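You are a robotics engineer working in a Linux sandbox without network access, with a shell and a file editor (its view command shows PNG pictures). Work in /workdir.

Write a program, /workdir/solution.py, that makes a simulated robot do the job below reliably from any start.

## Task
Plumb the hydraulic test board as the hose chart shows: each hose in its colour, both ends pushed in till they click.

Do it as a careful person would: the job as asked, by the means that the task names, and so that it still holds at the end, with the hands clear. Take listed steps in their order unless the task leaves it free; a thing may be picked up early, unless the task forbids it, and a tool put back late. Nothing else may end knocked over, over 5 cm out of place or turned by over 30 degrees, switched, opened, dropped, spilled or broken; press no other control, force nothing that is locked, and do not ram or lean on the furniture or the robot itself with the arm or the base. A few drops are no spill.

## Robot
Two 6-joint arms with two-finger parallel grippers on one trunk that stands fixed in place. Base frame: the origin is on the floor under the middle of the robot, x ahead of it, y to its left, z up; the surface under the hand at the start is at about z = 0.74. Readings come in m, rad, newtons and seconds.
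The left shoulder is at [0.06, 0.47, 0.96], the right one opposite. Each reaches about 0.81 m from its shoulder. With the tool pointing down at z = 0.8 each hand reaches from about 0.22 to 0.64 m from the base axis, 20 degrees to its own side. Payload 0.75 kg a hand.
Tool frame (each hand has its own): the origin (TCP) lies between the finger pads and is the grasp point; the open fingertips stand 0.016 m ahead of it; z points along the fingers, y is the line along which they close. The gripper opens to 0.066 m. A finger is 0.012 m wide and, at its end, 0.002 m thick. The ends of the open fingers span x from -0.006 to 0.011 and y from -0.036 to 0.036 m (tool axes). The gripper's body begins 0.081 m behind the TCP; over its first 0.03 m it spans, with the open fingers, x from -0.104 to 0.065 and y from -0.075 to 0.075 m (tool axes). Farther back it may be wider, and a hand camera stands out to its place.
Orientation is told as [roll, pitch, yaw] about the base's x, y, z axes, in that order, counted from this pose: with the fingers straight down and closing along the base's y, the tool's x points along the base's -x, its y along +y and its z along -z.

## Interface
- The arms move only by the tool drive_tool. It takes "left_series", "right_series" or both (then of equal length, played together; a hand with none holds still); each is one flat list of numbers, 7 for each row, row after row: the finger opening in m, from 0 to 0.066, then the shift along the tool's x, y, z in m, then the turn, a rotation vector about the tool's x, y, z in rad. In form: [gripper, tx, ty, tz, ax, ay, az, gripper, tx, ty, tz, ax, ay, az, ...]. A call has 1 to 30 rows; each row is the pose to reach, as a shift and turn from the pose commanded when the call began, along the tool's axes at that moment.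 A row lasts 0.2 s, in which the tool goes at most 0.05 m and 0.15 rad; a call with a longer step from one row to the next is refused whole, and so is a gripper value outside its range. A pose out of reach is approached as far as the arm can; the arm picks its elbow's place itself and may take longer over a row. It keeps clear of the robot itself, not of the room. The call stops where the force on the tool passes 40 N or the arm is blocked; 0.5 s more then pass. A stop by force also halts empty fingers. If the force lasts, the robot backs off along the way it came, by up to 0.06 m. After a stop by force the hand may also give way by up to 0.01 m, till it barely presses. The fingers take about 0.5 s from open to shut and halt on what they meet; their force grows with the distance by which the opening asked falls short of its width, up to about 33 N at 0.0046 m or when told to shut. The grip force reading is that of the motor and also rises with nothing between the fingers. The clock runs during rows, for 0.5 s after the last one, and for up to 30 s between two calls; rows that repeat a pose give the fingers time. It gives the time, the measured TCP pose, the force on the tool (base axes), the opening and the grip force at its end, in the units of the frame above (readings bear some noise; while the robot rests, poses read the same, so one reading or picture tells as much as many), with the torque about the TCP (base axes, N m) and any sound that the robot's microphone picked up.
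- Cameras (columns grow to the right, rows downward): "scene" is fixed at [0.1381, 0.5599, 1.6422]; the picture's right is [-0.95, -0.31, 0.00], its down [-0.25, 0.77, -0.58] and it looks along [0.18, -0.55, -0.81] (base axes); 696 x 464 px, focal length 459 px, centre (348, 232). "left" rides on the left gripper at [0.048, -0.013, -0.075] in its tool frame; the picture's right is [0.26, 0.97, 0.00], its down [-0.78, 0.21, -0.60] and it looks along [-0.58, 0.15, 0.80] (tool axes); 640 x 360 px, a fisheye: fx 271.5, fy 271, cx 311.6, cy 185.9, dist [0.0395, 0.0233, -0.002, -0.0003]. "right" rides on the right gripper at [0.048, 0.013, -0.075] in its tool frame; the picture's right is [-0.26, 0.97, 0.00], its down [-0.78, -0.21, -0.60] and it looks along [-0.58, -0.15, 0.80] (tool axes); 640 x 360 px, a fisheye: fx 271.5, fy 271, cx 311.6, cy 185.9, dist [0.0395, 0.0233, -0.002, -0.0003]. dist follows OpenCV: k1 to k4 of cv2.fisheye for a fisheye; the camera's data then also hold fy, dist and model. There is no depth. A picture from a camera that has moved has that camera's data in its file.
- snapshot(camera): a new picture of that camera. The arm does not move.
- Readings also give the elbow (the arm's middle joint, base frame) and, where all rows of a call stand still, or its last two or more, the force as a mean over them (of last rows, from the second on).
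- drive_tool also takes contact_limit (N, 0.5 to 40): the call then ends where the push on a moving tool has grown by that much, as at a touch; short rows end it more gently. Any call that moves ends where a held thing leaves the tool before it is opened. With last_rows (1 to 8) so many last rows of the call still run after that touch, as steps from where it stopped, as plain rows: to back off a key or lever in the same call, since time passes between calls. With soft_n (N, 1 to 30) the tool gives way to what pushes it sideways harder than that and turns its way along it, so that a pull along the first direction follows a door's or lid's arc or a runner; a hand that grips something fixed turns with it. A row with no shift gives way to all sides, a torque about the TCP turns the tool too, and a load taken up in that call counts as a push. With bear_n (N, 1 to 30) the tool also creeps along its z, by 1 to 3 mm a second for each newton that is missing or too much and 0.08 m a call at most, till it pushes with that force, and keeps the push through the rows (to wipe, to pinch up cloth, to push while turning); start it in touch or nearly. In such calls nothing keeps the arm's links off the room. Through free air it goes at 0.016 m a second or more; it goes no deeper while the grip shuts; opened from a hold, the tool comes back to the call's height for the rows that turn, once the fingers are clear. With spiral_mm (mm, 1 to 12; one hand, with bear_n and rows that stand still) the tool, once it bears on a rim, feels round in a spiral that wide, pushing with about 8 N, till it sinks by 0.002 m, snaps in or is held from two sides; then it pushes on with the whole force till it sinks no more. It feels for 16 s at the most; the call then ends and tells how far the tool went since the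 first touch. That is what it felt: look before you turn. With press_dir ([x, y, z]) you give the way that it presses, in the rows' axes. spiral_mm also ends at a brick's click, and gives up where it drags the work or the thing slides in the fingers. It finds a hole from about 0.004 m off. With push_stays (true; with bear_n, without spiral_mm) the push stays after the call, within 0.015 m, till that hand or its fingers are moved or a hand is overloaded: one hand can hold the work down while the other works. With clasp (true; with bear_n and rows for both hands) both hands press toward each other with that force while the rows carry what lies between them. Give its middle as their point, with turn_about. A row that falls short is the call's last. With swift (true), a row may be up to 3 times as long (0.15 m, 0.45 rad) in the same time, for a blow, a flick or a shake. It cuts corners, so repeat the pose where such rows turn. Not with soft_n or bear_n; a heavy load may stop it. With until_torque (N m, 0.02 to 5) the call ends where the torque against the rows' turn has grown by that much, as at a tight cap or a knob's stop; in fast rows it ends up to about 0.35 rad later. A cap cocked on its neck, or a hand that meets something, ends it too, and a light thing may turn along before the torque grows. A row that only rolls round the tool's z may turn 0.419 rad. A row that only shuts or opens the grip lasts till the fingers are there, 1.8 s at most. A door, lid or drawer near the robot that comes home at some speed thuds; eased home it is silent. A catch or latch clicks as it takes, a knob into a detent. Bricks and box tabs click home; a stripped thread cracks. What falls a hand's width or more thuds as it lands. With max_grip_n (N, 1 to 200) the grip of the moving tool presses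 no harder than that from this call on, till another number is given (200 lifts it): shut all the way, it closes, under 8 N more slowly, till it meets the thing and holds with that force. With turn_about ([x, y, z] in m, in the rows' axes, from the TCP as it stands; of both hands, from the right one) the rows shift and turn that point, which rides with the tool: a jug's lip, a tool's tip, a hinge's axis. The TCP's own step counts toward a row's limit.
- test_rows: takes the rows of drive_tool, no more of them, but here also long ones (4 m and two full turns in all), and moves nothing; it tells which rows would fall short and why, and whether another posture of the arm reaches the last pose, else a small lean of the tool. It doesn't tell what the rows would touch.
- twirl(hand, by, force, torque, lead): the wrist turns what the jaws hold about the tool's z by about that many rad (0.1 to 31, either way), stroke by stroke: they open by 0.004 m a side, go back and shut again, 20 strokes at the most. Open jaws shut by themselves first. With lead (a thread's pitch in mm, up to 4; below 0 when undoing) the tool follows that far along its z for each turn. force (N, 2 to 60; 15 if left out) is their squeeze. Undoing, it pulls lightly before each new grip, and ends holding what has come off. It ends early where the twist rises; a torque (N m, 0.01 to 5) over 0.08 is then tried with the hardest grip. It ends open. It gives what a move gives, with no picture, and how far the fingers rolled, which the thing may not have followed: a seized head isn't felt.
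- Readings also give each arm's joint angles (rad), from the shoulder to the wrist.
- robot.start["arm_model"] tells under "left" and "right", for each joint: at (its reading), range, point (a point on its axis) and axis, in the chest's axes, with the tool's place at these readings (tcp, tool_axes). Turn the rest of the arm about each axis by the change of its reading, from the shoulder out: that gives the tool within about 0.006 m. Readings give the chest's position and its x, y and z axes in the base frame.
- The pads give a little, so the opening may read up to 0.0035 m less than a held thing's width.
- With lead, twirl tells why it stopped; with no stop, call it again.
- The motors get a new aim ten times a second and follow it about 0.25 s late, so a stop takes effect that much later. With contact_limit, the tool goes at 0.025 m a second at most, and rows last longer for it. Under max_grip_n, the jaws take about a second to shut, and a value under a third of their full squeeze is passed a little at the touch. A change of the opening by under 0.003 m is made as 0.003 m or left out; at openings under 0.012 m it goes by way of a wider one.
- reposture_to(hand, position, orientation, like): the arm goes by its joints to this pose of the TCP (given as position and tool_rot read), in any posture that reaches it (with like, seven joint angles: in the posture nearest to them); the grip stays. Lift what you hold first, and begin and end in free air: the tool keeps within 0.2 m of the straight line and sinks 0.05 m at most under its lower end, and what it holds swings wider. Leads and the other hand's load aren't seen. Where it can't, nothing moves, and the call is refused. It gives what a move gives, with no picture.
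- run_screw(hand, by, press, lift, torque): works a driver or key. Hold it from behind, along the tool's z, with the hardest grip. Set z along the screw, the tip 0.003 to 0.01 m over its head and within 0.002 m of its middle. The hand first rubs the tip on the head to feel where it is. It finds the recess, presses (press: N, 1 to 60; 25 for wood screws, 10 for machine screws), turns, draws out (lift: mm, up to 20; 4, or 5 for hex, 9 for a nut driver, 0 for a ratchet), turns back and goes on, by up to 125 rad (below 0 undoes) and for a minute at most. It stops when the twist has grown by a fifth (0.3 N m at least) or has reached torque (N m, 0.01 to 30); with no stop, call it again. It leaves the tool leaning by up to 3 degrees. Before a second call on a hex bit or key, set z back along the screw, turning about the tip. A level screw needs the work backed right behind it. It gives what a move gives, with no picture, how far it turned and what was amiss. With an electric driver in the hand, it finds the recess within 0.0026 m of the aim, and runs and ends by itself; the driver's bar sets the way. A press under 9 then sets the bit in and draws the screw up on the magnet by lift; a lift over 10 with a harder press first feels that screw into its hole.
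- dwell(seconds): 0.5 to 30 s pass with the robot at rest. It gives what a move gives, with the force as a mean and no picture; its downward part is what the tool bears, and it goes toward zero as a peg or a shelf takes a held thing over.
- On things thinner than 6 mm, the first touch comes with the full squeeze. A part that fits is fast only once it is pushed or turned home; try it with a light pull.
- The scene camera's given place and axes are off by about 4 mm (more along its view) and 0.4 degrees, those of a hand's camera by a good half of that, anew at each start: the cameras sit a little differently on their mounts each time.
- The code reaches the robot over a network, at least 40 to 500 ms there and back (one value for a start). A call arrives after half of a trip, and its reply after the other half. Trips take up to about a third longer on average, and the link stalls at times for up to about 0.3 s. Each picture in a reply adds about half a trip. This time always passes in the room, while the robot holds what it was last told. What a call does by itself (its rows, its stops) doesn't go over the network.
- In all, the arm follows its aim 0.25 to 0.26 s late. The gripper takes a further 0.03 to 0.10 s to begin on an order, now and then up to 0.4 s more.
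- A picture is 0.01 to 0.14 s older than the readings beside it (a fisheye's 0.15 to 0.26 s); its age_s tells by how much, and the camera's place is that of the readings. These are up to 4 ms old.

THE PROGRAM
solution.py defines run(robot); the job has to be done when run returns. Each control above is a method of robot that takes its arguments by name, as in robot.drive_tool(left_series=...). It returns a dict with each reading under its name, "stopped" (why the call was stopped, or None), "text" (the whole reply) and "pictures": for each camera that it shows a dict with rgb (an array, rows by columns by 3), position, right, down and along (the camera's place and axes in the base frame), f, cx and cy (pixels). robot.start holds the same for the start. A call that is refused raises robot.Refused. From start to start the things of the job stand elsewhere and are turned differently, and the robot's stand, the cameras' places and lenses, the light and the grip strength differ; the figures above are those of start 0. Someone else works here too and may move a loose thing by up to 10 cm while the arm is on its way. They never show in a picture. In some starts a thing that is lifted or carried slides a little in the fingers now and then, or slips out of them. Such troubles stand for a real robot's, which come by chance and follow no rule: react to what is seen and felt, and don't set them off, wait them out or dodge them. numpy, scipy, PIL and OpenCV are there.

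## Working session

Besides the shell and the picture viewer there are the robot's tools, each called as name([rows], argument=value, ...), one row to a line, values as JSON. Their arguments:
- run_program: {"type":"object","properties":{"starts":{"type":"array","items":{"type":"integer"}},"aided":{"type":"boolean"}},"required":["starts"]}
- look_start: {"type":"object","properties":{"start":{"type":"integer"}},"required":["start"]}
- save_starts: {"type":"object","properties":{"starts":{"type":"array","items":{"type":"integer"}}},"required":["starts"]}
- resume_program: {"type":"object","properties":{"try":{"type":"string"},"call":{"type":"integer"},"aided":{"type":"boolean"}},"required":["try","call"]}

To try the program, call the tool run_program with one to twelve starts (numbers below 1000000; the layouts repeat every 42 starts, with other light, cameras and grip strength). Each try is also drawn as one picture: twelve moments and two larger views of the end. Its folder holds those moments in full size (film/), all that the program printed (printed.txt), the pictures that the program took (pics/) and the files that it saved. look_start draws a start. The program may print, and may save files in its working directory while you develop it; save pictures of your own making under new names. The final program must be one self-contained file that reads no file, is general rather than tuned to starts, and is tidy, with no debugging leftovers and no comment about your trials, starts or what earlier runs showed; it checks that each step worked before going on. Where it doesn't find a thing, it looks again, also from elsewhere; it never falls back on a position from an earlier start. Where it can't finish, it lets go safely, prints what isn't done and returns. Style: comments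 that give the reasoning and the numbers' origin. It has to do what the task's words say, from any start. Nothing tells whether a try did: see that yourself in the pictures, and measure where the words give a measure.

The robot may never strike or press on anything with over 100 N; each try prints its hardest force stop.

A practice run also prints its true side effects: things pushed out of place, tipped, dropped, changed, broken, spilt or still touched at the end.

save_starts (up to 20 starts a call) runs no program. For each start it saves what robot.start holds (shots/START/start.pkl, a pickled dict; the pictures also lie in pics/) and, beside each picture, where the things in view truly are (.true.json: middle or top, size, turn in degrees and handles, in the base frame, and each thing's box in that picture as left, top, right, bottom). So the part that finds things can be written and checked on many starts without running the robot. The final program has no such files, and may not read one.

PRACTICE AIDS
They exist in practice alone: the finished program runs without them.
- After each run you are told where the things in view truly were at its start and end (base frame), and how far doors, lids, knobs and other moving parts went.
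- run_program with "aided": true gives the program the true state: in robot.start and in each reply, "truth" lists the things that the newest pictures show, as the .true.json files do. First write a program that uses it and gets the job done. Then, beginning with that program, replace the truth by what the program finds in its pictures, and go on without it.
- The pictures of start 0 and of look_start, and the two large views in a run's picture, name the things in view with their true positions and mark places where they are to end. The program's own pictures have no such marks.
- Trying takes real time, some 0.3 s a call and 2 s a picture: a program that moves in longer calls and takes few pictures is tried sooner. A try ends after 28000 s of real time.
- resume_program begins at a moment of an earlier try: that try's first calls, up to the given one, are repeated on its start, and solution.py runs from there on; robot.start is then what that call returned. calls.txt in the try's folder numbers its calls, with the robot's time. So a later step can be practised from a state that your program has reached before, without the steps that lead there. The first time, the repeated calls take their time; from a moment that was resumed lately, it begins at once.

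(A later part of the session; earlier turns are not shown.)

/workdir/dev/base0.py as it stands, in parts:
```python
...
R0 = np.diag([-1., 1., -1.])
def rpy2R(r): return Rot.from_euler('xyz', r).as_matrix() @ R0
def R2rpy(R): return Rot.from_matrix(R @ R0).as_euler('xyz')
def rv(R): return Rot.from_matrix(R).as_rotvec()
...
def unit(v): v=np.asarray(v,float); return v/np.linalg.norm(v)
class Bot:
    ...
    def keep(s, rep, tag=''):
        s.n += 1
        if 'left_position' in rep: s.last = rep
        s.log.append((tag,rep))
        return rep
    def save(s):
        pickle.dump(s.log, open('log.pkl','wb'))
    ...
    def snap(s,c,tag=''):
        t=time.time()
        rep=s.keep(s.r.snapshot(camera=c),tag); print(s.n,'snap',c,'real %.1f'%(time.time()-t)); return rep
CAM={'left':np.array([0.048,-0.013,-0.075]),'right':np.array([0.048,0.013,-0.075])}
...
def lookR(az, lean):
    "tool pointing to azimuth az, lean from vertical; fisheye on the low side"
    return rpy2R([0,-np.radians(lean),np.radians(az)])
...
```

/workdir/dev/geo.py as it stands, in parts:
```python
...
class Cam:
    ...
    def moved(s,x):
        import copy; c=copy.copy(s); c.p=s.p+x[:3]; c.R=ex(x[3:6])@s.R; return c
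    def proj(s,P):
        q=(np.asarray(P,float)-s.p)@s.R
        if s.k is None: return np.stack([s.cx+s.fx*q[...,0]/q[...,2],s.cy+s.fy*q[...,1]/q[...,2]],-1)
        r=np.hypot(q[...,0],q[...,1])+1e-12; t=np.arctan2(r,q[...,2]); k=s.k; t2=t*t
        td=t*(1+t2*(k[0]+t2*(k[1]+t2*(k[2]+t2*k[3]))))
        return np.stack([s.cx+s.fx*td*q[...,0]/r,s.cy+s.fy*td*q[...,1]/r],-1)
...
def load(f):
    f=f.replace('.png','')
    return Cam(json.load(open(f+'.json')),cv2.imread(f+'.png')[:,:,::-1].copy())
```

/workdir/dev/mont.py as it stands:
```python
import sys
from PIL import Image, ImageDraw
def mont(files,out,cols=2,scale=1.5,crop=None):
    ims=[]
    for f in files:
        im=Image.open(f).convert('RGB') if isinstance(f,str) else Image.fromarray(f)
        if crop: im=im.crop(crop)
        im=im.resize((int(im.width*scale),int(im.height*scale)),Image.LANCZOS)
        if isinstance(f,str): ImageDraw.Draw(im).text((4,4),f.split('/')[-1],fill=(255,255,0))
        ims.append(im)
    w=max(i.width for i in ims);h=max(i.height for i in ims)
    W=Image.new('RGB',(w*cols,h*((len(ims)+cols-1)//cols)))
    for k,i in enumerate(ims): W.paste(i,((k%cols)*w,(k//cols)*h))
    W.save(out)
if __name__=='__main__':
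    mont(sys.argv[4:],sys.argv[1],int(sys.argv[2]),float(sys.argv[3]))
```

View /workdir/v/a.png

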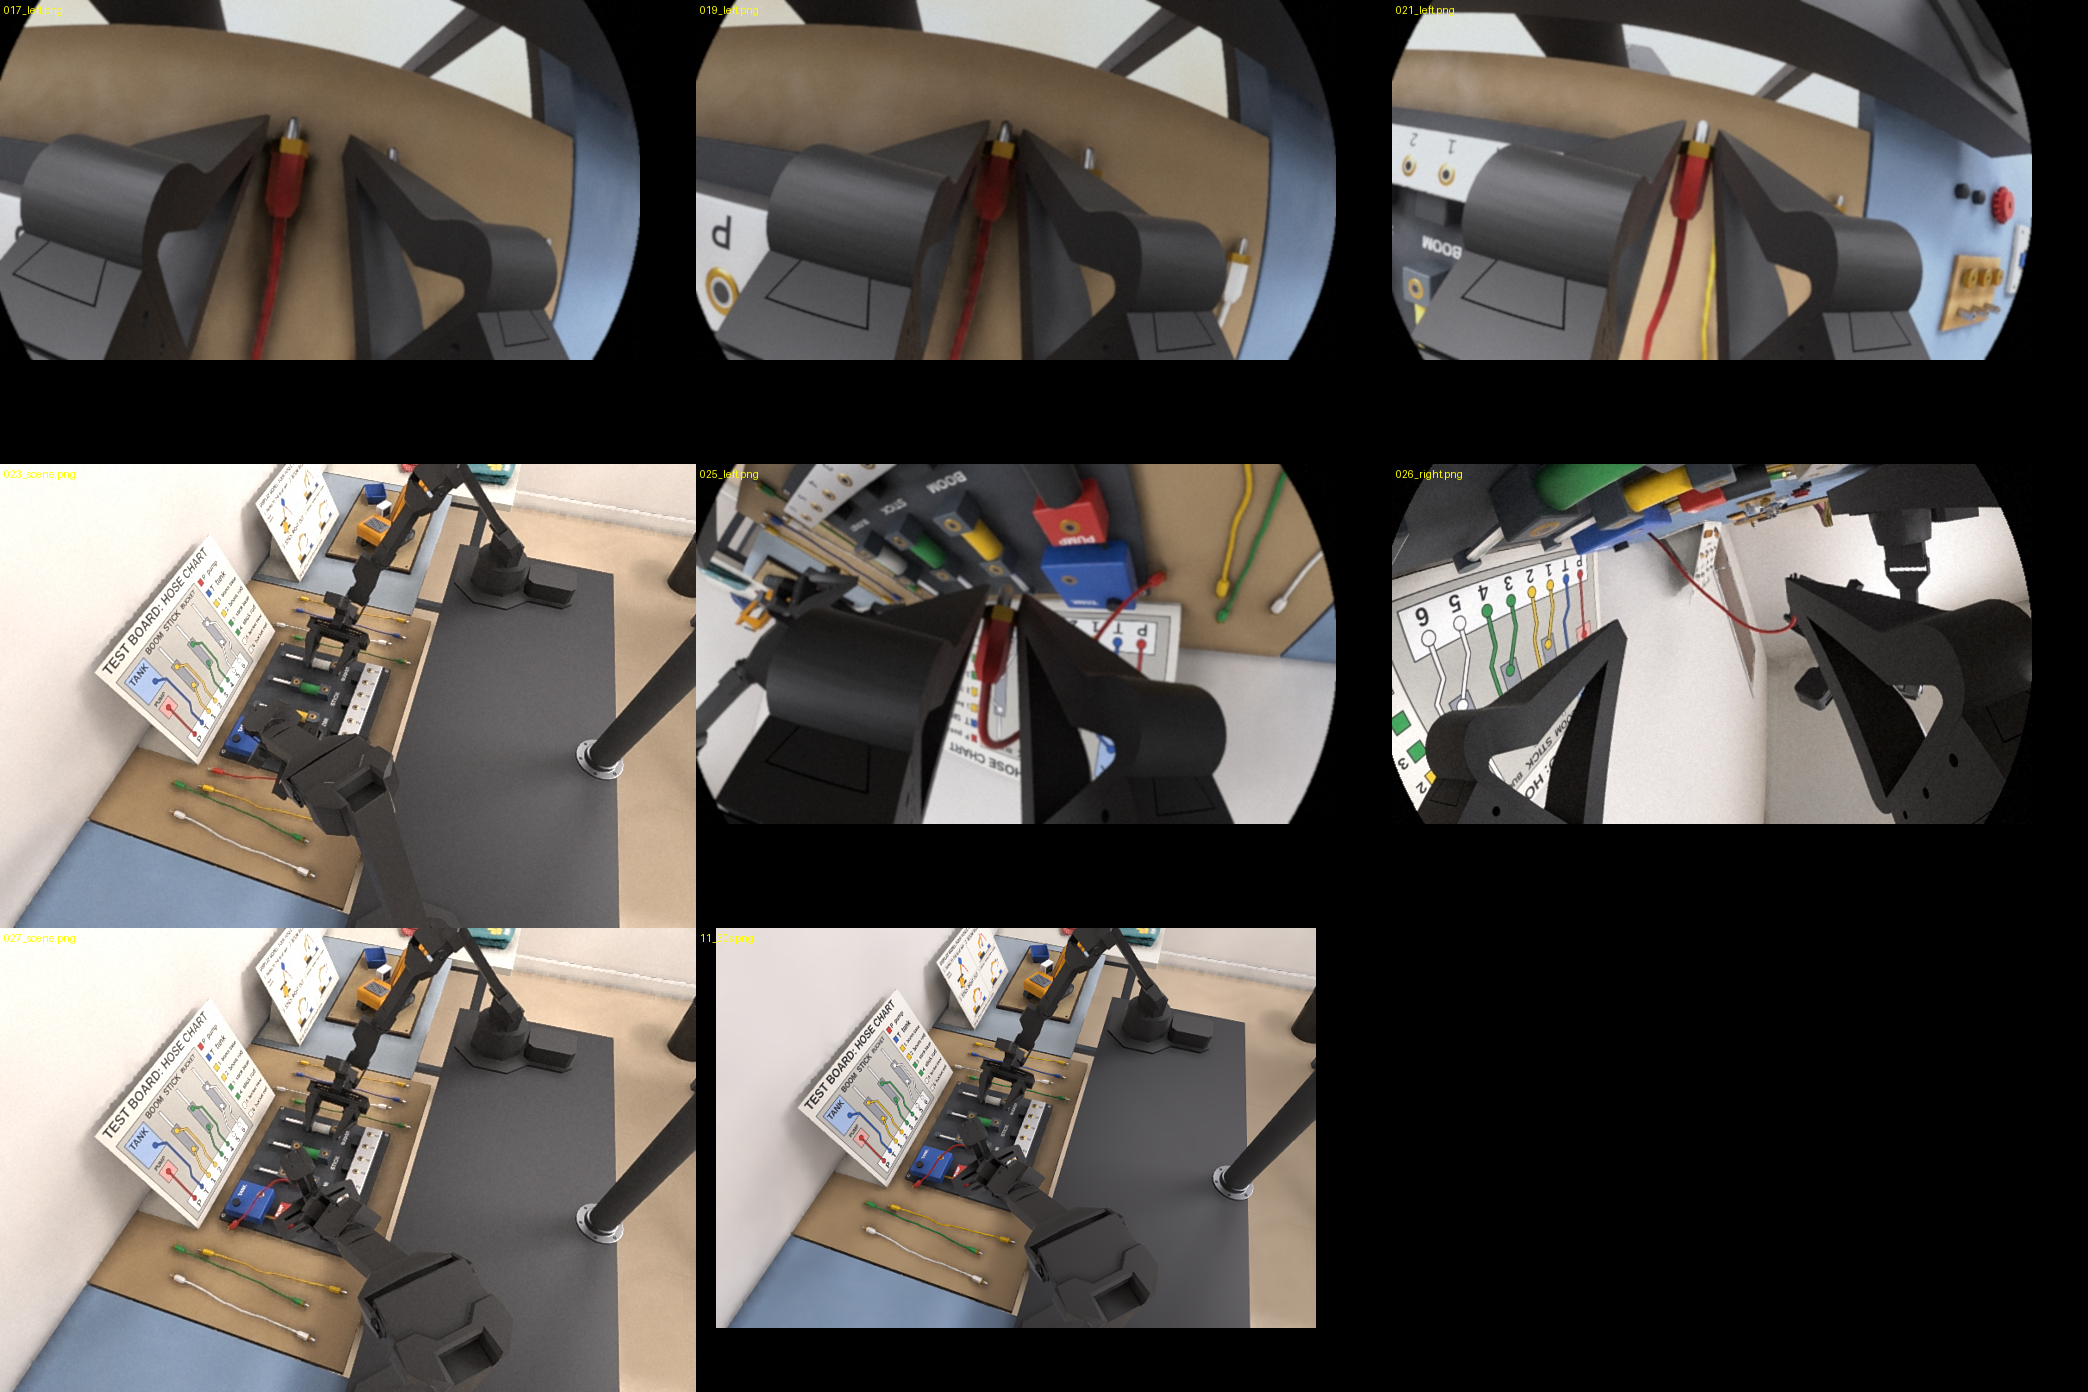

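```bash
cd /workdir; cat > dev/kin0.py <<'EOF'
L1=np.hypot(0.06,0.3); A1=np.arctan2(0.06,0.3); L2=0.3; L3=0.1997
SH={'left':np.array([0.06,0.47,0.96]),'right':np.array([0.06,-0.47,0.96])}
SG={'left':np.array([-1,1,1,-1,1,-1.]),'right':np.ones(6)}
LO=np.array([-3.054,-1.815,0.035,-3.054,-1.833,-3.054]); HI=np.array([3.054,1.222,3.107,3.054,2.199,3.054])
RT=np.array([[0,0,1.],[0,1,0],[-1,0,0]])
def Rx(a): c,s=np.cos(a),np.sin(a); return np.array([[1,0,0],[0,c,-s],[0,s,c]])
def Ry(a): c,s=np.cos(a),np.sin(a); return np.array([[c,0,s],[0,1,0],[-s,0,c]])
def Rz(a): c,s=np.cos(a),np.sin(a); return np.array([[c,-s,0],[s,c,0],[0,0,1]])
def q6(h,q7): return np.array(q7)[[0,1,3,4,5,6]]*SG[h]
def q7(h,q): q=np.array(q)*SG[h]; return [float(v) for v in (q[0],q[1],0,*q[2:])]
def fk(h,q):
    B=Rz(q[0]); e=SH[h]+B@Ry(q[1]+A1)@[0,0,L1]; F=B@Ry(q[1]+q[2]-np.pi/2); w=e+F[:,0]*L2
    R=F@Rx(q[3])@Ry(q[4])@Rx(q[5])@RT
    return w+R[:,2]*L3,R
def ik(h,p,R):
    w=p-R[:,2]*L3-SH[h]; a=np.arctan2(w[1],w[0]); r=np.hypot(w[0],w[1]); d=np.linalg.norm(w)
    c=(L1*L1+d*d-L2*L2)/(2*L1*d)
    if abs(c)>=1: return []
    u=np.arctan2(r,w[2])-np.arccos(c); f=np.arctan2(r-L1*np.sin(u),w[2]-L1*np.cos(u))
    s=u-A1; e=f-s
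    M=(Rz(a)@Ry(f-np.pi/2)).T@R@RT.T
    out=[]
    for sg in (1,-1):
        b=sg*np.arccos(np.clip(M[0,0],-1,1))
        q=np.array([a,s,e,np.arctan2(sg*M[1,0],-sg*M[2,0]),b,np.arctan2(sg*M[0,1],sg*M[0,2])])
        if np.all(q>LO) and np.all(q<HI): out.append(q)
    return out
EOF
cat > dev/t.py <<'EOF'
exec(open('base0.py').read()); exec(open('kin0.py').read())
for f in ['003_start0','005_start0']:
  for t,r in pickle.load(open(f'../runs/{f}/log.pkl','rb')):
    if 'left_joint angles' in r:
      for h in ('left','right'):
        q=q6(h,r[h+'_joint angles']); p,R=fk(h,q); pr_,Rr=np.array(r[h+'_position']),rpy2R(r[h+'_tool_rot'])
        s=ik(h,pr_,Rr); 
        if h=='left': print(h,(p-pr_)*1000,np.degrees(rv(R@Rr.T)),min(np.abs(x-q).max() for x in s))
EOF
cd dev; python3 t.py | head -12
cat > e4.py <<'EOF'
def run(robot):
    b=Bot(robot); b.keep(robot.start,'start')
    rng=np.random.default_rng(int(robot.start['left_position'][0]*1e4))
    ends=[t['centre'] for t in robot.start['truth'] if t['name']=='red hose end']
    xs=[t['centre'][0] for t in robot.start['truth'] if t['name'].endswith('end') and t['centre'][0]<0.49]
    cx=min(xs)+0.05 if xs else 0.33
    cy=np.mean([e[1] for e in ends])-0.215 if ends else 0
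    print(cx,cy)
    def rep_to(h,q,tag):
        p,R=fk(h,q); t=time.time()
        try: rep=b.keep(robot.reposture_to(hand=h,position=[float(v) for v in p],orientation=[float(v) for v in R2rpy(R)],like=q7(h,q)),tag)
        except robot.Refused as e: print('refused',e); return False
        print(h,rep['t'],'real %.1f'%(time.time()-t),q,q6(h,rep[h+'_joint angles'])-q,rep['stopped']); return True
    park={h:ik(h,np.array([0.33,0.45*s,1.0]),R0)[0] for h,s in (('left',1),('right',-1))}
    for h in park: rep_to(h,park[h],'park')
    b.snap('scene')
    for h,s in (('left',1),('right',-1)):
        qc=park[h]; n=0
        while n<26:
            p=np.array([cx+rng.uniform(0,0.17),cy+s*rng.uniform(-0.08,0.22),rng.uniform(0.84,0.98)])
            d=p-SH[h]; az=np.degrees(np.arctan2(d[1],d[0]))+rng.uniform(-60,60)
            lean=rng.uniform(-35,58)
            R=lookR(az,lean)@Rz(rng.uniform(-1,1)*(0.3 if lean>25 else 1.6))
            sol=[q for q in ik(h,p,R) if abs(q[3])<2.2 and abs(q[4])>0.25]
            if not sol: continue
            q=min(sol,key=lambda q:np.abs(q-qc).sum()+rng.uniform(0,2))
            if np.abs(q-qc).max()>2.2 or q[2]<0.5: continue
            c=p+R@CAM[h]; al=R@np.array([-0.58,0.15*s,0.8])
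            v=unit(np.array([cx+0.07,cy,0.78])-c)@R
            if v@np.array([-0.3,0.1*s,0.95])<0.8: continue
            ok=True
            for t in np.linspace(0,1,12):
                pp,RR=fk(h,qc+(q-qc)*t)
                pts=pp+np.array([[0,0,0.016],[-0.11,0,-0.1],[0.065,0,-0.09],[0,0.075,-0.09],[0,-0.075,-0.09],[0,0,-0.24]])@RR.T
                if pts[:,2].min()<0.825 or pts[:,0].max()>cx+0.26 or ((pts[:,0]<0.22)&(pts[:,2]<0.9)).any(): ok=False
            if not ok: continue
            n+=1
            if rep_to(h,q,'cal'):
                qc=q; b.keep(robot.snapshot(camera=h),h)
        rep_to(h,park[h],'park')
    b.save()
EOF
cd ..; cat dev/base0.py dev/kin0.py dev/e4.py > solution.py
```

```text
left [-0.2709 -0.7304  0.1366] [-0.1107  0.0753 -0.1158] 0.002439549753398218
left [ 0.2513 -0.657  -0.1462] [-0.0653  0.0503 -0.1093] 0.0036716634494908806
left [ 0.0709  0.0784 -0.5199] [ 0.0387  0.1096 -0.1306] 0.0030783592405515536
left [ 0.3386 -0.3788 -0.4388] [-0.0258  0.0635 -0.0555] 0.005479190853286076
left [ 0.0695 -0.6655  0.1738] [-0.0609 -0.0235  0.041 ] 0.0021522837500553837
left [ 0.4889  0.0138 -0.8815] [ 0.0224  0.0154 -0.0541] 0.027842086006176214
left [-0.0644 -0.3788  0.035 ] [-0.013   0.0227 -0.0663] 0.0022137591887558816
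Traceback (most recent call last):
  File "/workdir/dev/t.py", line 8, in <module>
    if h=='left': print(h,(p-pr_)*1000,np.degrees(rv(R@Rr.T)),min(np.abs(x-q).max() for x in s))
                                                              ~~~^^^^^^^^^^^^^^^^^^^^^^^^^^^^^^
ValueError: min() iterable argument is empty
```

run_program(starts=[0,2,4,7], aided=true)

```text
start 0: the program ran to its end; ended at 150 s after 109 calls; force stops 0; side effects: none; picture: runs/006_start0/film.png
truly, at the start (base frame, m): red hose middle [0.396, 0.22, 0.743]; red hose end middle [0.249, 0.219, 0.746], turned -89.0 degrees; red hose end middle [0.542, 0.225, 0.746], turned -89.0 degrees; blue hose middle [0.411, -0.287, 0.743]; blue hose end middle [0.265, -0.282, 0.746], turned -91.0 degrees; blue hose end middle [0.558, -0.289, 0.746], turned -91.0 degrees; yellow hose middle [0.399, 0.265, 0.743]; yellow hose end middle [0.253, 0.259, 0.746], turned -89.0 degrees; yellow hose end middle [0.546, 0.267, 0.746], turned -88.0 degrees; yellow hose middle [0.416, -0.337, 0.743]; yellow hose end middle [0.27, -0.341, 0.746], turned -89.0 degrees; yellow hose end middle [0.562, -0.337, 0.746], turned -89.0 degrees; green hose middle [0.461, 0.29, 0.743]; green hose end middle [0.315, 0.306, 0.746], turned -96.0 degrees; green hose end middle [0.606, 0.278, 0.746], turned -96.0 degrees; green hose middle [0.379, -0.196, 0.743]
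truly, at the end (base frame, m): red hose middle [0.396, 0.22, 0.743]; red hose end middle [0.249, 0.219, 0.746], turned -89.0 degrees; red hose end middle [0.542, 0.225, 0.746], turned -89.0 degrees; blue hose middle [0.411, -0.287, 0.743]; blue hose end middle [0.265, -0.282, 0.746], turned -91.0 degrees; blue hose end middle [0.558, -0.289, 0.746], turned -91.0 degrees; yellow hose middle [0.399, 0.265, 0.743]; yellow hose end middle [0.253, 0.259, 0.746], turned -89.0 degrees; yellow hose end middle [0.546, 0.267, 0.746], turned -88.0 degrees; yellow hose middle [0.416, -0.337, 0.743]; yellow hose end middle [0.27, -0.341, 0.746], turned -89.0 degrees; yellow hose end middle [0.562, -0.337, 0.746], turned -89.0 degrees; green hose middle [0.461, 0.29, 0.743]; green hose end middle [0.606, 0.278, 0.746], turned -96.0 degrees; green hose middle [0.379, -0.196, 0.743]; green hose end middle [0.233, -0.199, 0.746], turned -89.0 degrees
al 1.5 [ 0.5974  0.2269  2.1371  0.9366  0.8072 -2.0269] [ 0.0026  0.0281 -0.0061 -0.0136  0.0048  0.0079] None
right 102.2 real 1.1 [ 0.6378  0.405   1.8708  0.7332  0.4794 -0.9097] [-0.0038  0.003   0.0142  0.0068  0.0036 -0.0133] None
right 104.5 real 1.3 [ 0.7831  0.5493  1.3405  0.3865  0.874  -1.0718] [-0.0011  0.0077  0.0155  0.0065 -0.003  -0.0012] None
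right 107.3 real 1.6 [ 1.0891  1.022   0.5014 -0.2963  1.8304 -2.3927] [-0.0021  0.011   0.0086  0.0063 -0.0034  0.0037] None
right 110.3 real 1.8 [ 0.9975  0.5115  1.6045  0.1694  0.8231 -1.5684] [ 0.0025  0.0345 -0.0005 -0.0054  0.0009 -0.0046] None
right 112.6 real 1.2 [ 0.849   0.3435  1.6549  0.0562  1.0355 -0.7455] [ 0.003   0.0315  0.0001 -0.0022 -0.0025 -0.0035] None
right 114.8 real 1.0 [ 0.9512  0.292   1.5246 -0.1222  1.2063 -0.1665] [-0.0022  0.031   0.0144  0.0032 -0.0033 -0.0015] None
right 117.3 real 1.3 [ 0.6356  0.4595  1.4155  0.1513  1.1117 -1.4082] [ 0.0014  0.0045  0.0175 -0.0103  0.0003  0.0052] None
right 120.5 real 1.6 [0.8735 0.4534 1.4232 0.245  1.4645 0.5725] [-0.0025  0.0156  0.0028 -0.004  -0.0055 -0.0035] None
right 123.1 real 1.2 [ 1.062   0.3527  1.5817 -0.5419  0.8503  1.1469] [-0.004   0.0333 -0.0007  0.0149  0.0047 -0.0129] None
right 125.2 real 1.2 [ 1.0724  0.4704  1.3231 -0.1616  0.9206  0.5725] [ 0.0006  0.0056  0.0169 -0.0064 -0.0026  0.0015] None
right 127.8 real 1.7 [ 0.8252  0.8195  0.9035  0.0366  1.5133 -0.657 ] [ 0.0008  0.0115  0.0115 -0.0036 -0.0023  0.006 ] None
right 130.0 real 1.5 [ 1.1192  0.413   1.3653 -0.2611  1.0189 -0.6764] [ 0.0018  0.037  -0.0043  0.0061  0.0041  0.0014] None
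right 133.4 real 2.3 [ 0.5584  0.1508  2.295   1.2688  0.5474 -1.8024] [ 0.0036  0.0272 -0.009  -0.0248  0.0056  0.0204] None
right 136.1 real 1.5 [ 0.8028  0.3336  2.1867  2.1559  0.4991 -2.2425] [ 0.0002  0.0054  0.0123 -0.0019 -0.0031  0.0015] None
right 139.9 real 2.4 [ 0.7475  0.6062  1.1946  0.1871  1.4853 -0.2553] [ 0.0025  0.0068  0.0154 -0.0001 -0.0053 -0.0027] None
right 141.9 real 1.1 [ 0.9349  0.4896  1.2233 -0.1303  1.3616 -0.4819] [ 0.0041  0.0354 -0.0003  0.0063  0.0034  0.0039] None
right 144.5 real 1.4 [ 0.8702  0.352   1.3744 -0.0399  1.2663  0.7279] [ 0.0028  0.037  -0.0064 -0.0001  0.0077 -0.0049] None
right 147.0 real 1.5 [ 1.0871  0.7185  1.3218 -0.2668  0.5404  0.45  ] [-0.0001  0.0055  0.0172  0.0028  0.0076  0.    ] None
right 149.8 real 2.0 [ 0.0739 -0.2695  2.0602  0.      1.3509  0.0739] [ 0.0051  0.0195 -0.0022 -0.007  -0.0039  0.0031] None

start 2: the program ran to its end; ended at 134 s after 109 calls; force stops 0; side effects: none; picture: runs/006_start2/film.png
truly, at the start (base frame, m): red hose middle [0.492, 0.198, 0.743]; red hose end middle [0.346, 0.195, 0.746], turned -88.0 degrees; red hose end middle [0.638, 0.204, 0.746], turned -88.0 degrees; blue hose middle [0.512, -0.333, 0.744]; blue hose end middle [0.367, -0.314, 0.746], turned -95.0 degrees; blue hose end middle [0.657, -0.345, 0.746], turned -94.0 degrees; yellow hose middle [0.413, 0.21, 0.743]; yellow hose end middle [0.266, 0.207, 0.746], turned -90.0 degrees; yellow hose end middle [0.559, 0.21, 0.746], turned -90.0 degrees; yellow hose middle [0.471, -0.321, 0.743]; yellow hose end middle [0.332, -0.366, 0.746], turned -74.0 degrees; yellow hose end middle [0.611, -0.279, 0.746], turned -73.0 degrees; green hose middle [0.474, 0.256, 0.743]; green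 hose end middle [0.328, 0.264, 0.746], turned -93.0 degrees; green hose end middle [0.62, 0.25, 0.746], turned -93.0 degrees; green hose middle [0.404, -0.248, 0.743]
truly, at the end (base frame, m): red hose middle [0.492, 0.198, 0.743]; red hose end middle [0.346, 0.195, 0.746], turned -88.0 degrees; red hose end middle [0.638, 0.204, 0.746], turned -88.0 degrees; blue hose middle [0.512, -0.333, 0.744]; blue hose end middle [0.367, -0.314, 0.746], turned -95.0 degrees; blue hose end middle [0.657, -0.345, 0.746], turned -94.0 degrees; yellow hose middle [0.413, 0.21, 0.743]; yellow hose end middle [0.266, 0.207, 0.746], turned -90.0 degrees; yellow hose end middle [0.559, 0.21, 0.746], turned -90.0 degrees; yellow hose middle [0.471, -0.321, 0.743]; yellow hose end middle [0.332, -0.366, 0.746], turned -74.0 degrees; yellow hose end middle [0.611, -0.279, 0.746], turned -73.0 degrees; green hose middle [0.474, 0.256, 0.743]; green hose end middle [0.328, 0.264, 0.746], turned -93.0 degrees; green hose end middle [0.62, 0.25, 0.746], turned -93.0 degrees; green hose middle [0.404, -0.248, 0.743]
.1 real 2.2 [ 1.0462  0.6784  0.9721 -0.1035  1.2971  1.9269] [-0.0022  0.0036  0.0209  0.0055 -0.0091 -0.0089] None
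right 88.9 real 2.1 [ 1.0936  0.5315  1.5226 -0.3876  0.7884 -0.1012] [-0.0026  0.0355 -0.0026  0.0056  0.0076  0.0022] None
right 91.3 real 1.5 [ 0.4779  0.338   1.8631  0.5585  0.6265 -1.1411] [ 0.0001  0.034  -0.0021 -0.0105  0.0075  0.0101] None
right 94.2 real 1.7 [ 1.0932  0.5257  1.6944  1.8992 -0.5005 -1.4128] [-0.0022  0.0053  0.0146  0.0018  0.0045  0.0008] None
right 97.2 real 1.7 [ 0.8308  0.5861  1.2213  0.4568  0.9274 -0.8601] [ 0.0002  0.0089  0.0147  0.0002 -0.0044 -0.0059] None
right 99.8 real 1.6 [ 0.937  -0.0081  2.0909 -0.3947  0.6113  0.7905] [-0.005   0.0271 -0.0039  0.0087  0.0087 -0.0085] None
right 102.3 real 1.6 [ 0.8273  0.3007  2.3403  0.0346 -0.4623 -0.2262] [ 0.0017  0.0013 -0.0033 -0.0116  0.0133  0.0112] None
right 105.9 real 2.3 [ 0.6282  0.5183  1.6888 -1.9388 -1.0799  0.88  ] [ 0.0018  0.0087  0.0072 -0.0042  0.0029  0.001 ] None
right 109.7 real 2.5 [ 1.0421  0.4063  1.3753 -0.3782  1.0728  0.8349] [-0.0021  0.0357  0.0127 -0.0018 -0.0048 -0.0019] None
right 111.8 real 1.2 [ 0.9222  0.62    0.9974 -0.0486  1.4389  1.8891] [ 0.0008  0.005   0.0186 -0.0024 -0.0079 -0.0011] None
right 114.3 real 1.5 [ 0.9756  0.6587  1.2756 -0.0013  1.2096  0.2784] [-0.0036  0.0083 -0.0016 -0.0007  0.0034  0.0026] None
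right 116.3 real 1.1 [ 1.0249  0.3966  1.8312 -0.4672  0.7357  0.2811] [-0.0039  0.0324 -0.0022  0.0082  0.0043 -0.0031] None
right 118.7 real 1.3 [ 1.1711  0.4759  1.7698 -1.3875  0.3886  1.6117] [-0.0001  0.0061  0.0122  0.0035  0.0074  0.0013] None
right 120.9 real 1.4 [ 1.0665  0.5536  1.4027 -0.5895  1.0152  1.4742] [ 0.0035  0.0054  0.0183 -0.0055 -0.0102  0.0038] None
right 122.9 real 1.2 [ 0.7411  0.596   1.0762 -0.004   1.467   1.5898] [ 0.0009  0.008   0.0108 -0.005  -0.001  -0.0018] None
right 125.2 real 1.2 [0.7829 0.5583 1.567  0.1461 0.6246 0.4954] [-0.0029  0.0367 -0.003  -0.0081  0.0094  0.0076] None
right 127.6 real 1.6 [ 1.0255  0.9891  0.6759 -0.1598  1.3145 -0.1391] [-0.0005  0.0109  0.0081  0.0058  0.0035  0.0051] None
right 129.6 real 1.1 [ 0.8529  0.6378  1.0199  0.1178  1.9552 -0.6369] [ 0.0021  0.0372 -0.0039 -0.0048 -0.0052  0.0069] None
right 131.6 real 1.1 [ 0.6782  0.5971  1.0461  0.0351  1.3631 -0.7958] [-0.0012  0.0369  0.0049  0.0019  0.0039 -0.0002] None
right 134.1 real 2.0 [ 0.0739 -0.2695  2.0602  0.      1.3509  0.0739] [ 0.0011  0.0195 -0.0022  0.      0.0021 -0.0059] None

start 4: the program ran to its end; ended at 126 s after 109 calls; force stops 0; side effects: none; picture: runs/006_start4/film.png
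truly, at the start (base frame, m): red hose middle [0.54, 0.279, 0.744]; red hose end middle [0.396, 0.275, 0.746], turned -95.0 degrees; red hose end middle [0.677, 0.324, 0.746], turned -108.0 degrees; blue hose middle [0.533, -0.204, 0.743]; blue hose end middle [0.39, -0.234, 0.746], turned -77.0 degrees; blue hose end middle [0.677, -0.177, 0.746], turned -82.0 degrees; yellow hose middle [0.435, 0.275, 0.745]; yellow hose end middle [0.289, 0.282, 0.746], turned -91.0 degrees; yellow hose end middle [0.579, 0.252, 0.746], turned -99.0 degrees; yellow hose middle [0.49, -0.255, 0.743]; yellow hose end middle [0.346, -0.279, 0.746], turned -81.0 degrees; yellow hose end middle [0.635, -0.233, 0.746], turned -81.0 degrees; green hose middle [0.589, 0.355, 0.743]; green hose end middle [0.443, 0.364, 0.746], turned -93.0 degrees; green hose end middle [0.735, 0.349, 0.746], turned -93.0 degrees; green hose middle [0.43, -0.185, 0.743]
truly, at the end (base frame, m): red hose middle [0.54, 0.279, 0.744]; red hose end middle [0.677, 0.324, 0.746], turned -108.0 degrees; blue hose middle [0.533, -0.204, 0.743]; blue hose end middle [0.39, -0.234, 0.746], turned -77.0 degrees; blue hose end middle [0.677, -0.177, 0.746], turned -82.0 degrees; yellow hose middle [0.435, 0.275, 0.745]; yellow hose end middle [0.289, 0.282, 0.746], turned -91.0 degrees; yellow hose end middle [0.579, 0.252, 0.746], turned -99.0 degrees; yellow hose middle [0.49, -0.255, 0.743]; yellow hose end middle [0.346, -0.279, 0.746], turned -81.0 degrees; yellow hose end middle [0.635, -0.233, 0.746], turned -81.0 degrees; green hose middle [0.589, 0.355, 0.743]; green hose end middle [0.735, 0.349, 0.746], turned -93.0 degrees; green hose middle [0.43, -0.185, 0.743]; green hose end middle [0.29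, -0.228, 0.746], turned -75.0 degrees; green hose end middle [0.567, -0.136, 0.746], turned -72.0 degrees
3.0 real 2.2 [ 0.6611  0.4418  1.9714  1.5332  0.4996 -1.9405] [ 0.0019  0.0312 -0.0044 -0.0112 -0.0026  0.0115] None
right 86.0 real 2.2 [ 0.9112  0.7654  0.8569 -0.0829  1.2875 -0.1429] [-0.0022  0.0116  0.0101  0.0059 -0.0015 -0.0051] None
right 88.0 real 1.3 [ 1.196   0.658   1.2331 -0.7591  0.5662  1.0837] [ 0.001   0.044  -0.0041  0.0151  0.0128 -0.0087] None
right 90.6 real 1.6 [ 0.8397  0.5034  1.4017  0.4314  0.6313 -0.4441] [ 0.0033  0.0396 -0.0017 -0.0164 -0.0033  0.0111] None
right 92.6 real 1.3 [ 1.0169  0.7525  1.0615  0.0074  1.3397 -0.5799] [-0.0029  0.0085  0.0105  0.0046 -0.0007 -0.0011] None
right 94.7 real 1.1 [0.8795 0.3089 1.4715 0.0725 1.1612 0.7092] [ 0.0005  0.0351 -0.0015 -0.0025  0.0068 -0.0062] None
right 98.1 real 2.3 [ 0.8042  0.4616  1.7944 -1.8602 -0.6403  1.0671] [ 0.0018  0.0074  0.0116  0.0012  0.0033 -0.0011] None
right 101.7 real 2.3 [ 0.8731  0.2735  1.8345  0.2183  0.5965 -0.4735] [-0.0021  0.0305  0.0015 -0.0103 -0.0085  0.0055] None
right 103.4 real 1.3 [ 0.9221  0.5526  1.3428  0.4814  0.6295 -0.782 ] [-0.0001  0.0074  0.0152 -0.0134 -0.0015  0.011 ] None
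right 105.1 real 1.3 [ 0.8695  0.4427  1.4303  0.1246  1.0856 -0.2604] [ 0.0015  0.0353  0.0007  0.0014 -0.0086 -0.0086] None
right 107.1 real 1.3 [ 0.663   0.3624  1.6187  0.4614  0.9734 -1.3159] [ 0.      0.0376 -0.0047 -0.0074  0.0096  0.0049] None
right 109.3 real 1.2 [ 1.0254  0.9477  0.7555 -0.3757  1.2243  0.0903] [ 0.0006  0.0143  0.0055  0.0057  0.0047 -0.0033] None
right 111.2 real 1.5 [ 1.0584  0.522   1.4223 -0.0567  0.8107 -0.7698] [-0.0024  0.038  -0.0053 -0.0013  0.0093  0.0018] None
right 113.3 real 1.2 [ 0.6621  0.5334  1.5482  0.695   0.6801 -1.0589] [ 0.0009  0.0166 -0.0022 -0.011   0.0059  0.0069] None
right 115.2 real 1.1 [ 0.9102  0.8788  0.8721  0.3342  1.2267 -1.459 ] [ 0.0008  0.0092  0.0129  0.0008 -0.0017  0.005 ] None
right 117.4 real 1.5 [ 1.0494  0.4731  1.5484 -0.0277  0.5095 -0.1445] [-0.0004  0.0369 -0.0024 -0.0023  0.0085 -0.0005] None
right 119.9 real 1.9 [ 0.8157  0.8338  1.2705  1.1354  0.5109 -1.5539] [ 0.0013  0.0072  0.0145 -0.0114  0.0021  0.0079] None
right 122.2 real 1.3 [ 0.859   0.5712  1.0562  0.1645  1.2405 -0.7863] [-0.002   0.0378  0.0098 -0.0005 -0.0015 -0.0047] None
right 124.2 real 1.3 [ 0.7398  0.2821  1.7702  0.5294  0.9011 -1.0428] [ 0.0042  0.0339 -0.0072 -0.0124  0.0099  0.0058] None
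right 126.2 real 1.3 [ 0.0739 -0.2695  2.0602  0.      1.3509  0.0739] [-0.0009  0.0195 -0.0022  0.005  -0.0039 -0.0109] None

start 7: the program ran to its end; ended at 162 s after 109 calls; force stops 0; side effects: none; picture: runs/006_start7/film.png
truly, at the start (base frame, m): red hose middle [0.456, 0.167, 0.743]; red hose end middle [0.31, 0.162, 0.746], turned -88.0 degrees; red hose end middle [0.602, 0.174, 0.746], turned -88.0 degrees; blue hose middle [0.512, -0.378, 0.743]; blue hose end middle [0.369, -0.362, 0.746], turned -107.0 degrees; blue hose end middle [0.656, -0.363, 0.746], turned -83.0 degrees; yellow hose middle [0.492, 0.227, 0.743]; yellow hose end middle [0.346, 0.224, 0.746], turned -90.0 degrees; yellow hose end middle [0.638, 0.227, 0.746], turned -90.0 degrees; yellow hose middle [0.487, -0.346, 0.744]; yellow hose end middle [0.343, -0.336, 0.746], turned -86.0 degrees; yellow hose end middle [0.622, -0.396, 0.746], turned -117.0 degrees; green hose middle [0.46, 0.259, 0.743]; green hose end middle [0.314, 0.26, 0.746], turned -90.0 degrees; green hose end middle [0.606, 0.26, 0.746], turned -90.0 degrees; green hose middle [0.46, -0.247, 0.743]
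truly, at the end (base frame, m): red hose middle [0.456, 0.167, 0.743]; red hose end middle [0.31, 0.162, 0.746], turned -88.0 degrees; red hose end middle [0.602, 0.174, 0.746], turned -88.0 degrees; blue hose middle [0.512, -0.378, 0.743]; blue hose end middle [0.369, -0.362, 0.746], turned -107.0 degrees; blue hose end middle [0.656, -0.363, 0.746], turned -83.0 degrees; yellow hose middle [0.492, 0.227, 0.743]; yellow hose end middle [0.346, 0.224, 0.746], turned -90.0 degrees; yellow hose end middle [0.638, 0.227, 0.746], turned -90.0 degrees; yellow hose middle [0.487, -0.346, 0.744]; yellow hose end middle [0.343, -0.336, 0.746], turned -86.0 degrees; yellow hose end middle [0.622, -0.396, 0.746], turned -117.0 degrees; green hose middle [0.46, 0.259, 0.743]; green hose end middle [0.314, 0.26, 0.746], turned -90.0 degrees; green hose end middle [0.606, 0.26, 0.746], turned -90.0 degrees; green hose middle [0.46, -0.247, 0.743]
al 2.4 [ 0.8765  0.8584  0.9074 -0.2433  1.6889 -0.3858] [ 0.0015  0.0076  0.0126  0.0073 -0.0029 -0.0072] None
right 109.0 real 1.2 [ 0.5775  0.7627  0.9277  0.0176  1.571  -0.8899] [-0.0085  0.0423 -0.0027 -0.0036  0.007   0.0049] None
right 111.8 real 2.1 [ 0.6122  0.4678  1.7773  0.9053  0.7664 -1.579 ] [-0.0032  0.0352 -0.0043 -0.0083  0.0046  0.001 ] None
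right 114.7 real 1.7 [ 0.749   0.7557  0.9277  0.0354  1.3661 -0.6825] [-0.002   0.0053  0.0183  0.0046 -0.0081 -0.0035] None
right 117.5 real 1.8 [ 0.7011  0.1509  1.8506 -0.1028  1.0708  0.2354] [ 0.0039  0.0311 -0.0076  0.0018  0.0082  0.0006] None
right 120.6 real 1.6 [ 0.7292  0.3903  1.4087 -0.181   1.5699 -1.4118] [-0.0012  0.0077  0.0133 -0.001  -0.0059  0.0088] None
right 124.0 real 1.8 [ 0.7713  0.6853  0.9158 -0.1636  1.3797  0.7592] [-0.0033  0.0077  0.0142  0.0016 -0.0007 -0.0092] None
right 127.0 real 1.6 [ 0.6125  0.1658  1.8536 -0.0089  1.1556 -0.5843] [ 0.0005  0.0292 -0.0056 -0.0001  0.0064 -0.0007] None
right 129.7 real 1.5 [0.5667 0.5441 1.125  0.2094 1.3119 0.0737] [ 0.0003  0.0059  0.018  -0.0014 -0.0059 -0.0057] None
right 132.9 real 1.8 [ 0.6126  0.6914  1.2771  0.1644  1.0431 -1.827 ] [-0.0036  0.0066  0.0019 -0.0024  0.0009  0.005 ] None
right 135.6 real 1.4 [ 0.7805  0.3157  1.4676 -0.0004  1.3535 -0.7536] [-0.0025  0.0353 -0.0036  0.0004 -0.0005 -0.0094] None
right 138.2 real 1.3 [ 0.477   0.4328  1.5657  0.448   0.7468 -0.7347] [-0.001   0.0072 -0.0017 -0.003   0.0092 -0.0023] None
right 141.2 real 1.7 [ 1.1119  0.6009  1.5484 -0.5856  0.5146  0.8341] [ 0.0021  0.0121  0.0046  0.0116  0.0144 -0.0101] None
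right 143.9 real 1.5 [ 0.7915  0.2685  1.6466 -0.0593  0.8486 -0.4331] [ 0.0045  0.0315 -0.0006 -0.0067 -0.0036  0.0111] None
right 147.6 real 2.4 [ 0.2279  0.3845  2.173   1.4934  0.9308 -2.3544] [ 0.0021  0.0045 -0.007  -0.0184 -0.0058  0.0144] None
right 151.2 real 2.2 [ 0.7507  0.6311  0.9113 -0.0807  1.5483 -0.5625] [-0.0017  0.0079  0.0117  0.0037 -0.0023 -0.0085] None
right 153.6 real 1.6 [ 0.6546  0.548   1.4188  0.1196  1.3666 -0.8443] [-0.0006  0.038  -0.0048 -0.0026  0.0034 -0.0007] None
right 156.5 real 1.7 [ 0.592   0.0839  2.0148  1.0466  0.7245 -1.8392] [ 0.003   0.0281 -0.0038 -0.0156  0.0055  0.0032] None
right 159.2 real 2.0 [ 0.6798  0.6969  1.3333  0.8769  0.8575 -1.4516] [-0.0028  0.0081  0.0137 -0.0029 -0.0045 -0.0044] None
right 162.2 real 1.8 [ 0.0739 -0.2695  2.0602  0.      1.3509  0.0739] [-0.0019  0.0215 -0.0042  0.009  -0.0039 -0.0079] None
```

```bash
cd /workdir; ls runs
```

```text
002_start2
003_start0
004_start0
005_start0
006_start0
006_start2
006_start4
006_start7
```

```bash
cd /workdir/dev; cat > ring0.py <<'EOF'
from geo import *
import itertools
NAMES=['P','T','1','2','3','4','5','6','pump','tank','b1','b2','b3','b4','b5','b6']
PORTS=np.array([[0,(3.5-i)*0.038,0] for i in range(8)]+[[0.111,0.13,0],[0.181,0.104,0]]+[[x,y,0] for y in (0.034,-0.046,-0.126) for x in (0.086,0.157)])+[0,0,0.78]
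def ortho(c,img,x0,y0,nx,ny,res,z):
    X,Y=np.meshgrid(x0+res*np.arange(nx),y0+res*np.arange(ny))
    P=np.stack([X,Y,np.full_like(X,z)],-1); uv=c.proj(P).astype(np.float32)
    h,w=img.shape[:2]
    ok=(uv[...,0]>1)&(uv[...,0]<w-2)&(uv[...,1]>1)&(uv[...,1]<h-2)&((P-c.p)@c.R[:,2]>0)
    return cv2.remap(img,uv[...,0],uv[...,1],cv2.INTER_LINEAR),ok
def brass(rgb):
    f=rgb.astype(np.float32); return (f[...,1]-f[...,2])/(f[...,1]+f[...,2]+40)
def tmpl(res,blur=0.0007):
    n=int(round(0.009/res)); r=np.hypot(*np.mgrid[-n:n+1,-n:n+1])*res
    from scipy.special import erf
    return (0.5*(erf((r-0.0037)/blur/1.41)-erf((r-0.0062)/blur/1.41))).astype(np.float32),n
def rings(c,z=0.78,thr=0.55):
    res=0.001; o,ok=ortho(c,brass(c.rgb),0.15,-0.35,560,700,res,z)
    T,n=tmpl(res,0.001); S=cv2.matchTemplate(o,T,cv2.TM_CCOEFF_NORMED); A=cv2.matchTemplate(o,(T-T.mean())/((T-T.mean())**2).sum(),cv2.TM_CCORR)
    S[(A<0.04)|~ok[n:-n,n:-n]]=0
    i,j=np.nonzero((S==cv2.dilate(S,np.ones((11,11))))&(S>thr))
    k=np.argsort(-S[i,j])[:40]; i,j=i[k],j[k]
    return np.c_[0.15+(j+n)*res,-0.35+(i+n)*res,np.full(len(i),z)],S[i,j]
def pnp(c,X,uv,w=1):
    s=least_squares(lambda x:np.r_[(c.moved(x).proj(X)-uv).ravel(),w*x/np.array([.03,.03,.03,.15,.15,.15])],np.zeros(6),loss='soft_l1')
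    return c.moved(s.x)
def fine(c,X,rad=0.004):
    res=0.0004; T,n=tmpl(res); m=n+int(rad/res); B=brass(c.rgb); out=[]
    for k,P in enumerate(X):
        o,ok=ortho(c,B,P[0]-m*res,P[1]-m*res,2*m+1,2*m+1,res,P[2])
        if not ok[m-n:m+n,m-n:m+n].all(): continue
        S=cv2.matchTemplate(o,T,cv2.TM_CCOEFF_NORMED); i,j=np.unravel_index(S.argmax(),S.shape)
        if S[i,j]<0.65 or min(i,j)==0 or max(i,j)==S.shape[0]-1: continue
        di=0.5*(S[i-1,j]-S[i+1,j])/(S[i-1,j]+S[i+1,j]-2*S[i,j]); dj=0.5*(S[i,j-1]-S[i,j+1])/(S[i,j-1]+S[i,j+1]-2*S[i,j])
        out.append((k,*c.proj(P+[(j+dj+n-m)*res,(i+di+n-m)*res,0]),S[i,j]))
    return np.array(out).reshape(-1,4)
def acquire(c,X):
    D,s=rings(c)
    if len(D)<4: return None
    d=D[:,0]+1j*D[:,1]; m=X[:,0]+1j*X[:,1]; H=[]
    for a,b in itertools.combinations(range(min(len(d),14)),2):
        k=(d[a]-d[b])/(m[:,None]-m[None,:]+1e-9); I,J=np.nonzero((abs(np.log(abs(k)+1e-9))<0.3)&(abs(np.angle(k))<0.35))
        for i,j in zip(I,J):
            q=d[a]+k[i,j]*(m-m[i]); 
            if abs(q[i]-m[i])>0.14: continue
            e=abs(q[:,None]-d[None]); H.append((np.exp(-(e.min(1)/0.008)**2).sum(),e.argmin(1),e.min(1)<0.012))
    best=None
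    for sc,idx,ok in sorted(H,key=lambda h:-h[0])[:4]:
        if ok.sum()<4: continue
        cc=pnp(c,X[ok],c.proj(D[idx[ok]]))
        for rad in (0.008,0.003):
            F=fine(cc,X,rad)
            if len(F)<4: break
            cc=pnp(cc,X[F[:,0].astype(int)],F[:,1:3],0.3)
        else:
            e=np.linalg.norm(cc.proj(X[F[:,0].astype(int)])-F[:,1:3],axis=1); F=F[e<2]
            if best is None or len(F)>len(best[1]): best=(cc,F)
    return best
if __name__=='__main__':
    exec(open('base0.py').read()); exec(open('kin0.py').read())
    out={}
    for st,off in ((0,(0.297,0.012)),(2,(0.32,-0.02)),(4,(0.35,0.06)),(7,(0.34,-0.04))):
        L=pickle.load(open(f'../runs/006_start{st}/log.pkl','rb')); X=PORTS+[*off,0]; rec=[]
        for k,(t,r) in enumerate(L):
            if t in ('left','right'):
                c=Cam(r['pictures'][t]); a=acquire(c,X); m=L[k-1][1]
                rec.append(dict(h=t,c=c,a=a,m=m,truth=r.get('truth')))
        print(st,[len(r['a'][1]) if r['a'] else 0 for r in rec]); out[st]=(off,rec)
    pickle.dump(out,open('cal.pkl','wb'))
EOF
time python3 ring0.py
```

```text
0 [0, 5, 4, 0, 0, 6, 10, 7, 10, 7, 4, 0, 8, 0, 0, 6, 4, 8, 0, 10, 6, 11, 5, 11, 5, 4, 12, 8, 10, 7, 7, 0, 5, 0, 4, 6, 6, 4, 9, 8, 9, 7, 4, 7, 6, 4, 0, 4, 10, 9, 7, 0]
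2 [9, 0, 0, 9, 5, 10, 4, 6, 7, 0, 4, 4, 0, 6, 0, 0, 6, 6, 4, 4, 6, 5, 6, 7, 9, 5, 0, 5, 7, 7, 6, 4, 6, 11, 4, 6, 4, 0, 5, 0, 0, 4, 8, 7, 6, 0, 5, 0, 0, 0, 11, 7]
4 [8, 7, 7, 9, 6, 0, 0, 8, 7, 6, 8, 0, 7, 5, 6, 9, 5, 6, 7, 0, 4, 9, 0, 0, 7, 9, 5, 11, 8, 6, 0, 9, 5, 0, 7, 6, 7, 5, 10, 6, 6, 6, 6, 8, 4, 6, 7, 5, 7, 5, 12, 4]
7 [6, 8, 0, 5, 0, 5, 9, 12, 6, 11, 0, 7, 0, 7, 6, 6, 5, 0, 4, 7, 0, 0, 5, 0, 0, 0, 8, 0, 0, 10, 0, 0, 0, 0, 8, 0, 0, 0, 8, 4, 9, 4, 5, 11, 4, 5, 8, 0, 9, 8, 5, 0]
real	0m35.531s
user	0m31.108s
sys	0m2.679s
```

```bash
cd /workdir/dev; cat > t.py <<'EOF'
from ring0 import *
from mont import mont
out=pickle.load(open('cal.pkl','rb'))
rows=[]
for st,(off,rec) in out.items():
    X=PORTS+[*off,0]; pat=[]
    for r in rec:
        if not r['a'] or len(r['a'][1])<7: continue
        c,F=r['a']
        for f in F:
            P=X[int(f[0])]; P=c.onz(f[1:3],0.78); d=np.linalg.norm(P-c.p); pat.append((d/ (c.p[2]-0.78)*d,int(f[0]),ortho(c,c.rgb,P[0]-0.012,P[1]-0.012,121,121,0.0002,0.78)[0]))
    pat.sort(key=lambda p:p[0]); rows.append(np.hstack([p[2] for p in pat[:20:2]]+[p[2] for p in pat[-30::8]][:4]))
cv2.imwrite('../v/a.png',np.vstack(rows)[:,:,::-1])
ims=[]
for st,(off,rec) in out.items():
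    ims+=[r['c'].rgb for r in rec if not r['a']][1:8:3]
mont(ims,'../v/b.png',3,0.8)
EOF
python3 t.py
```

```text
(no output)
```

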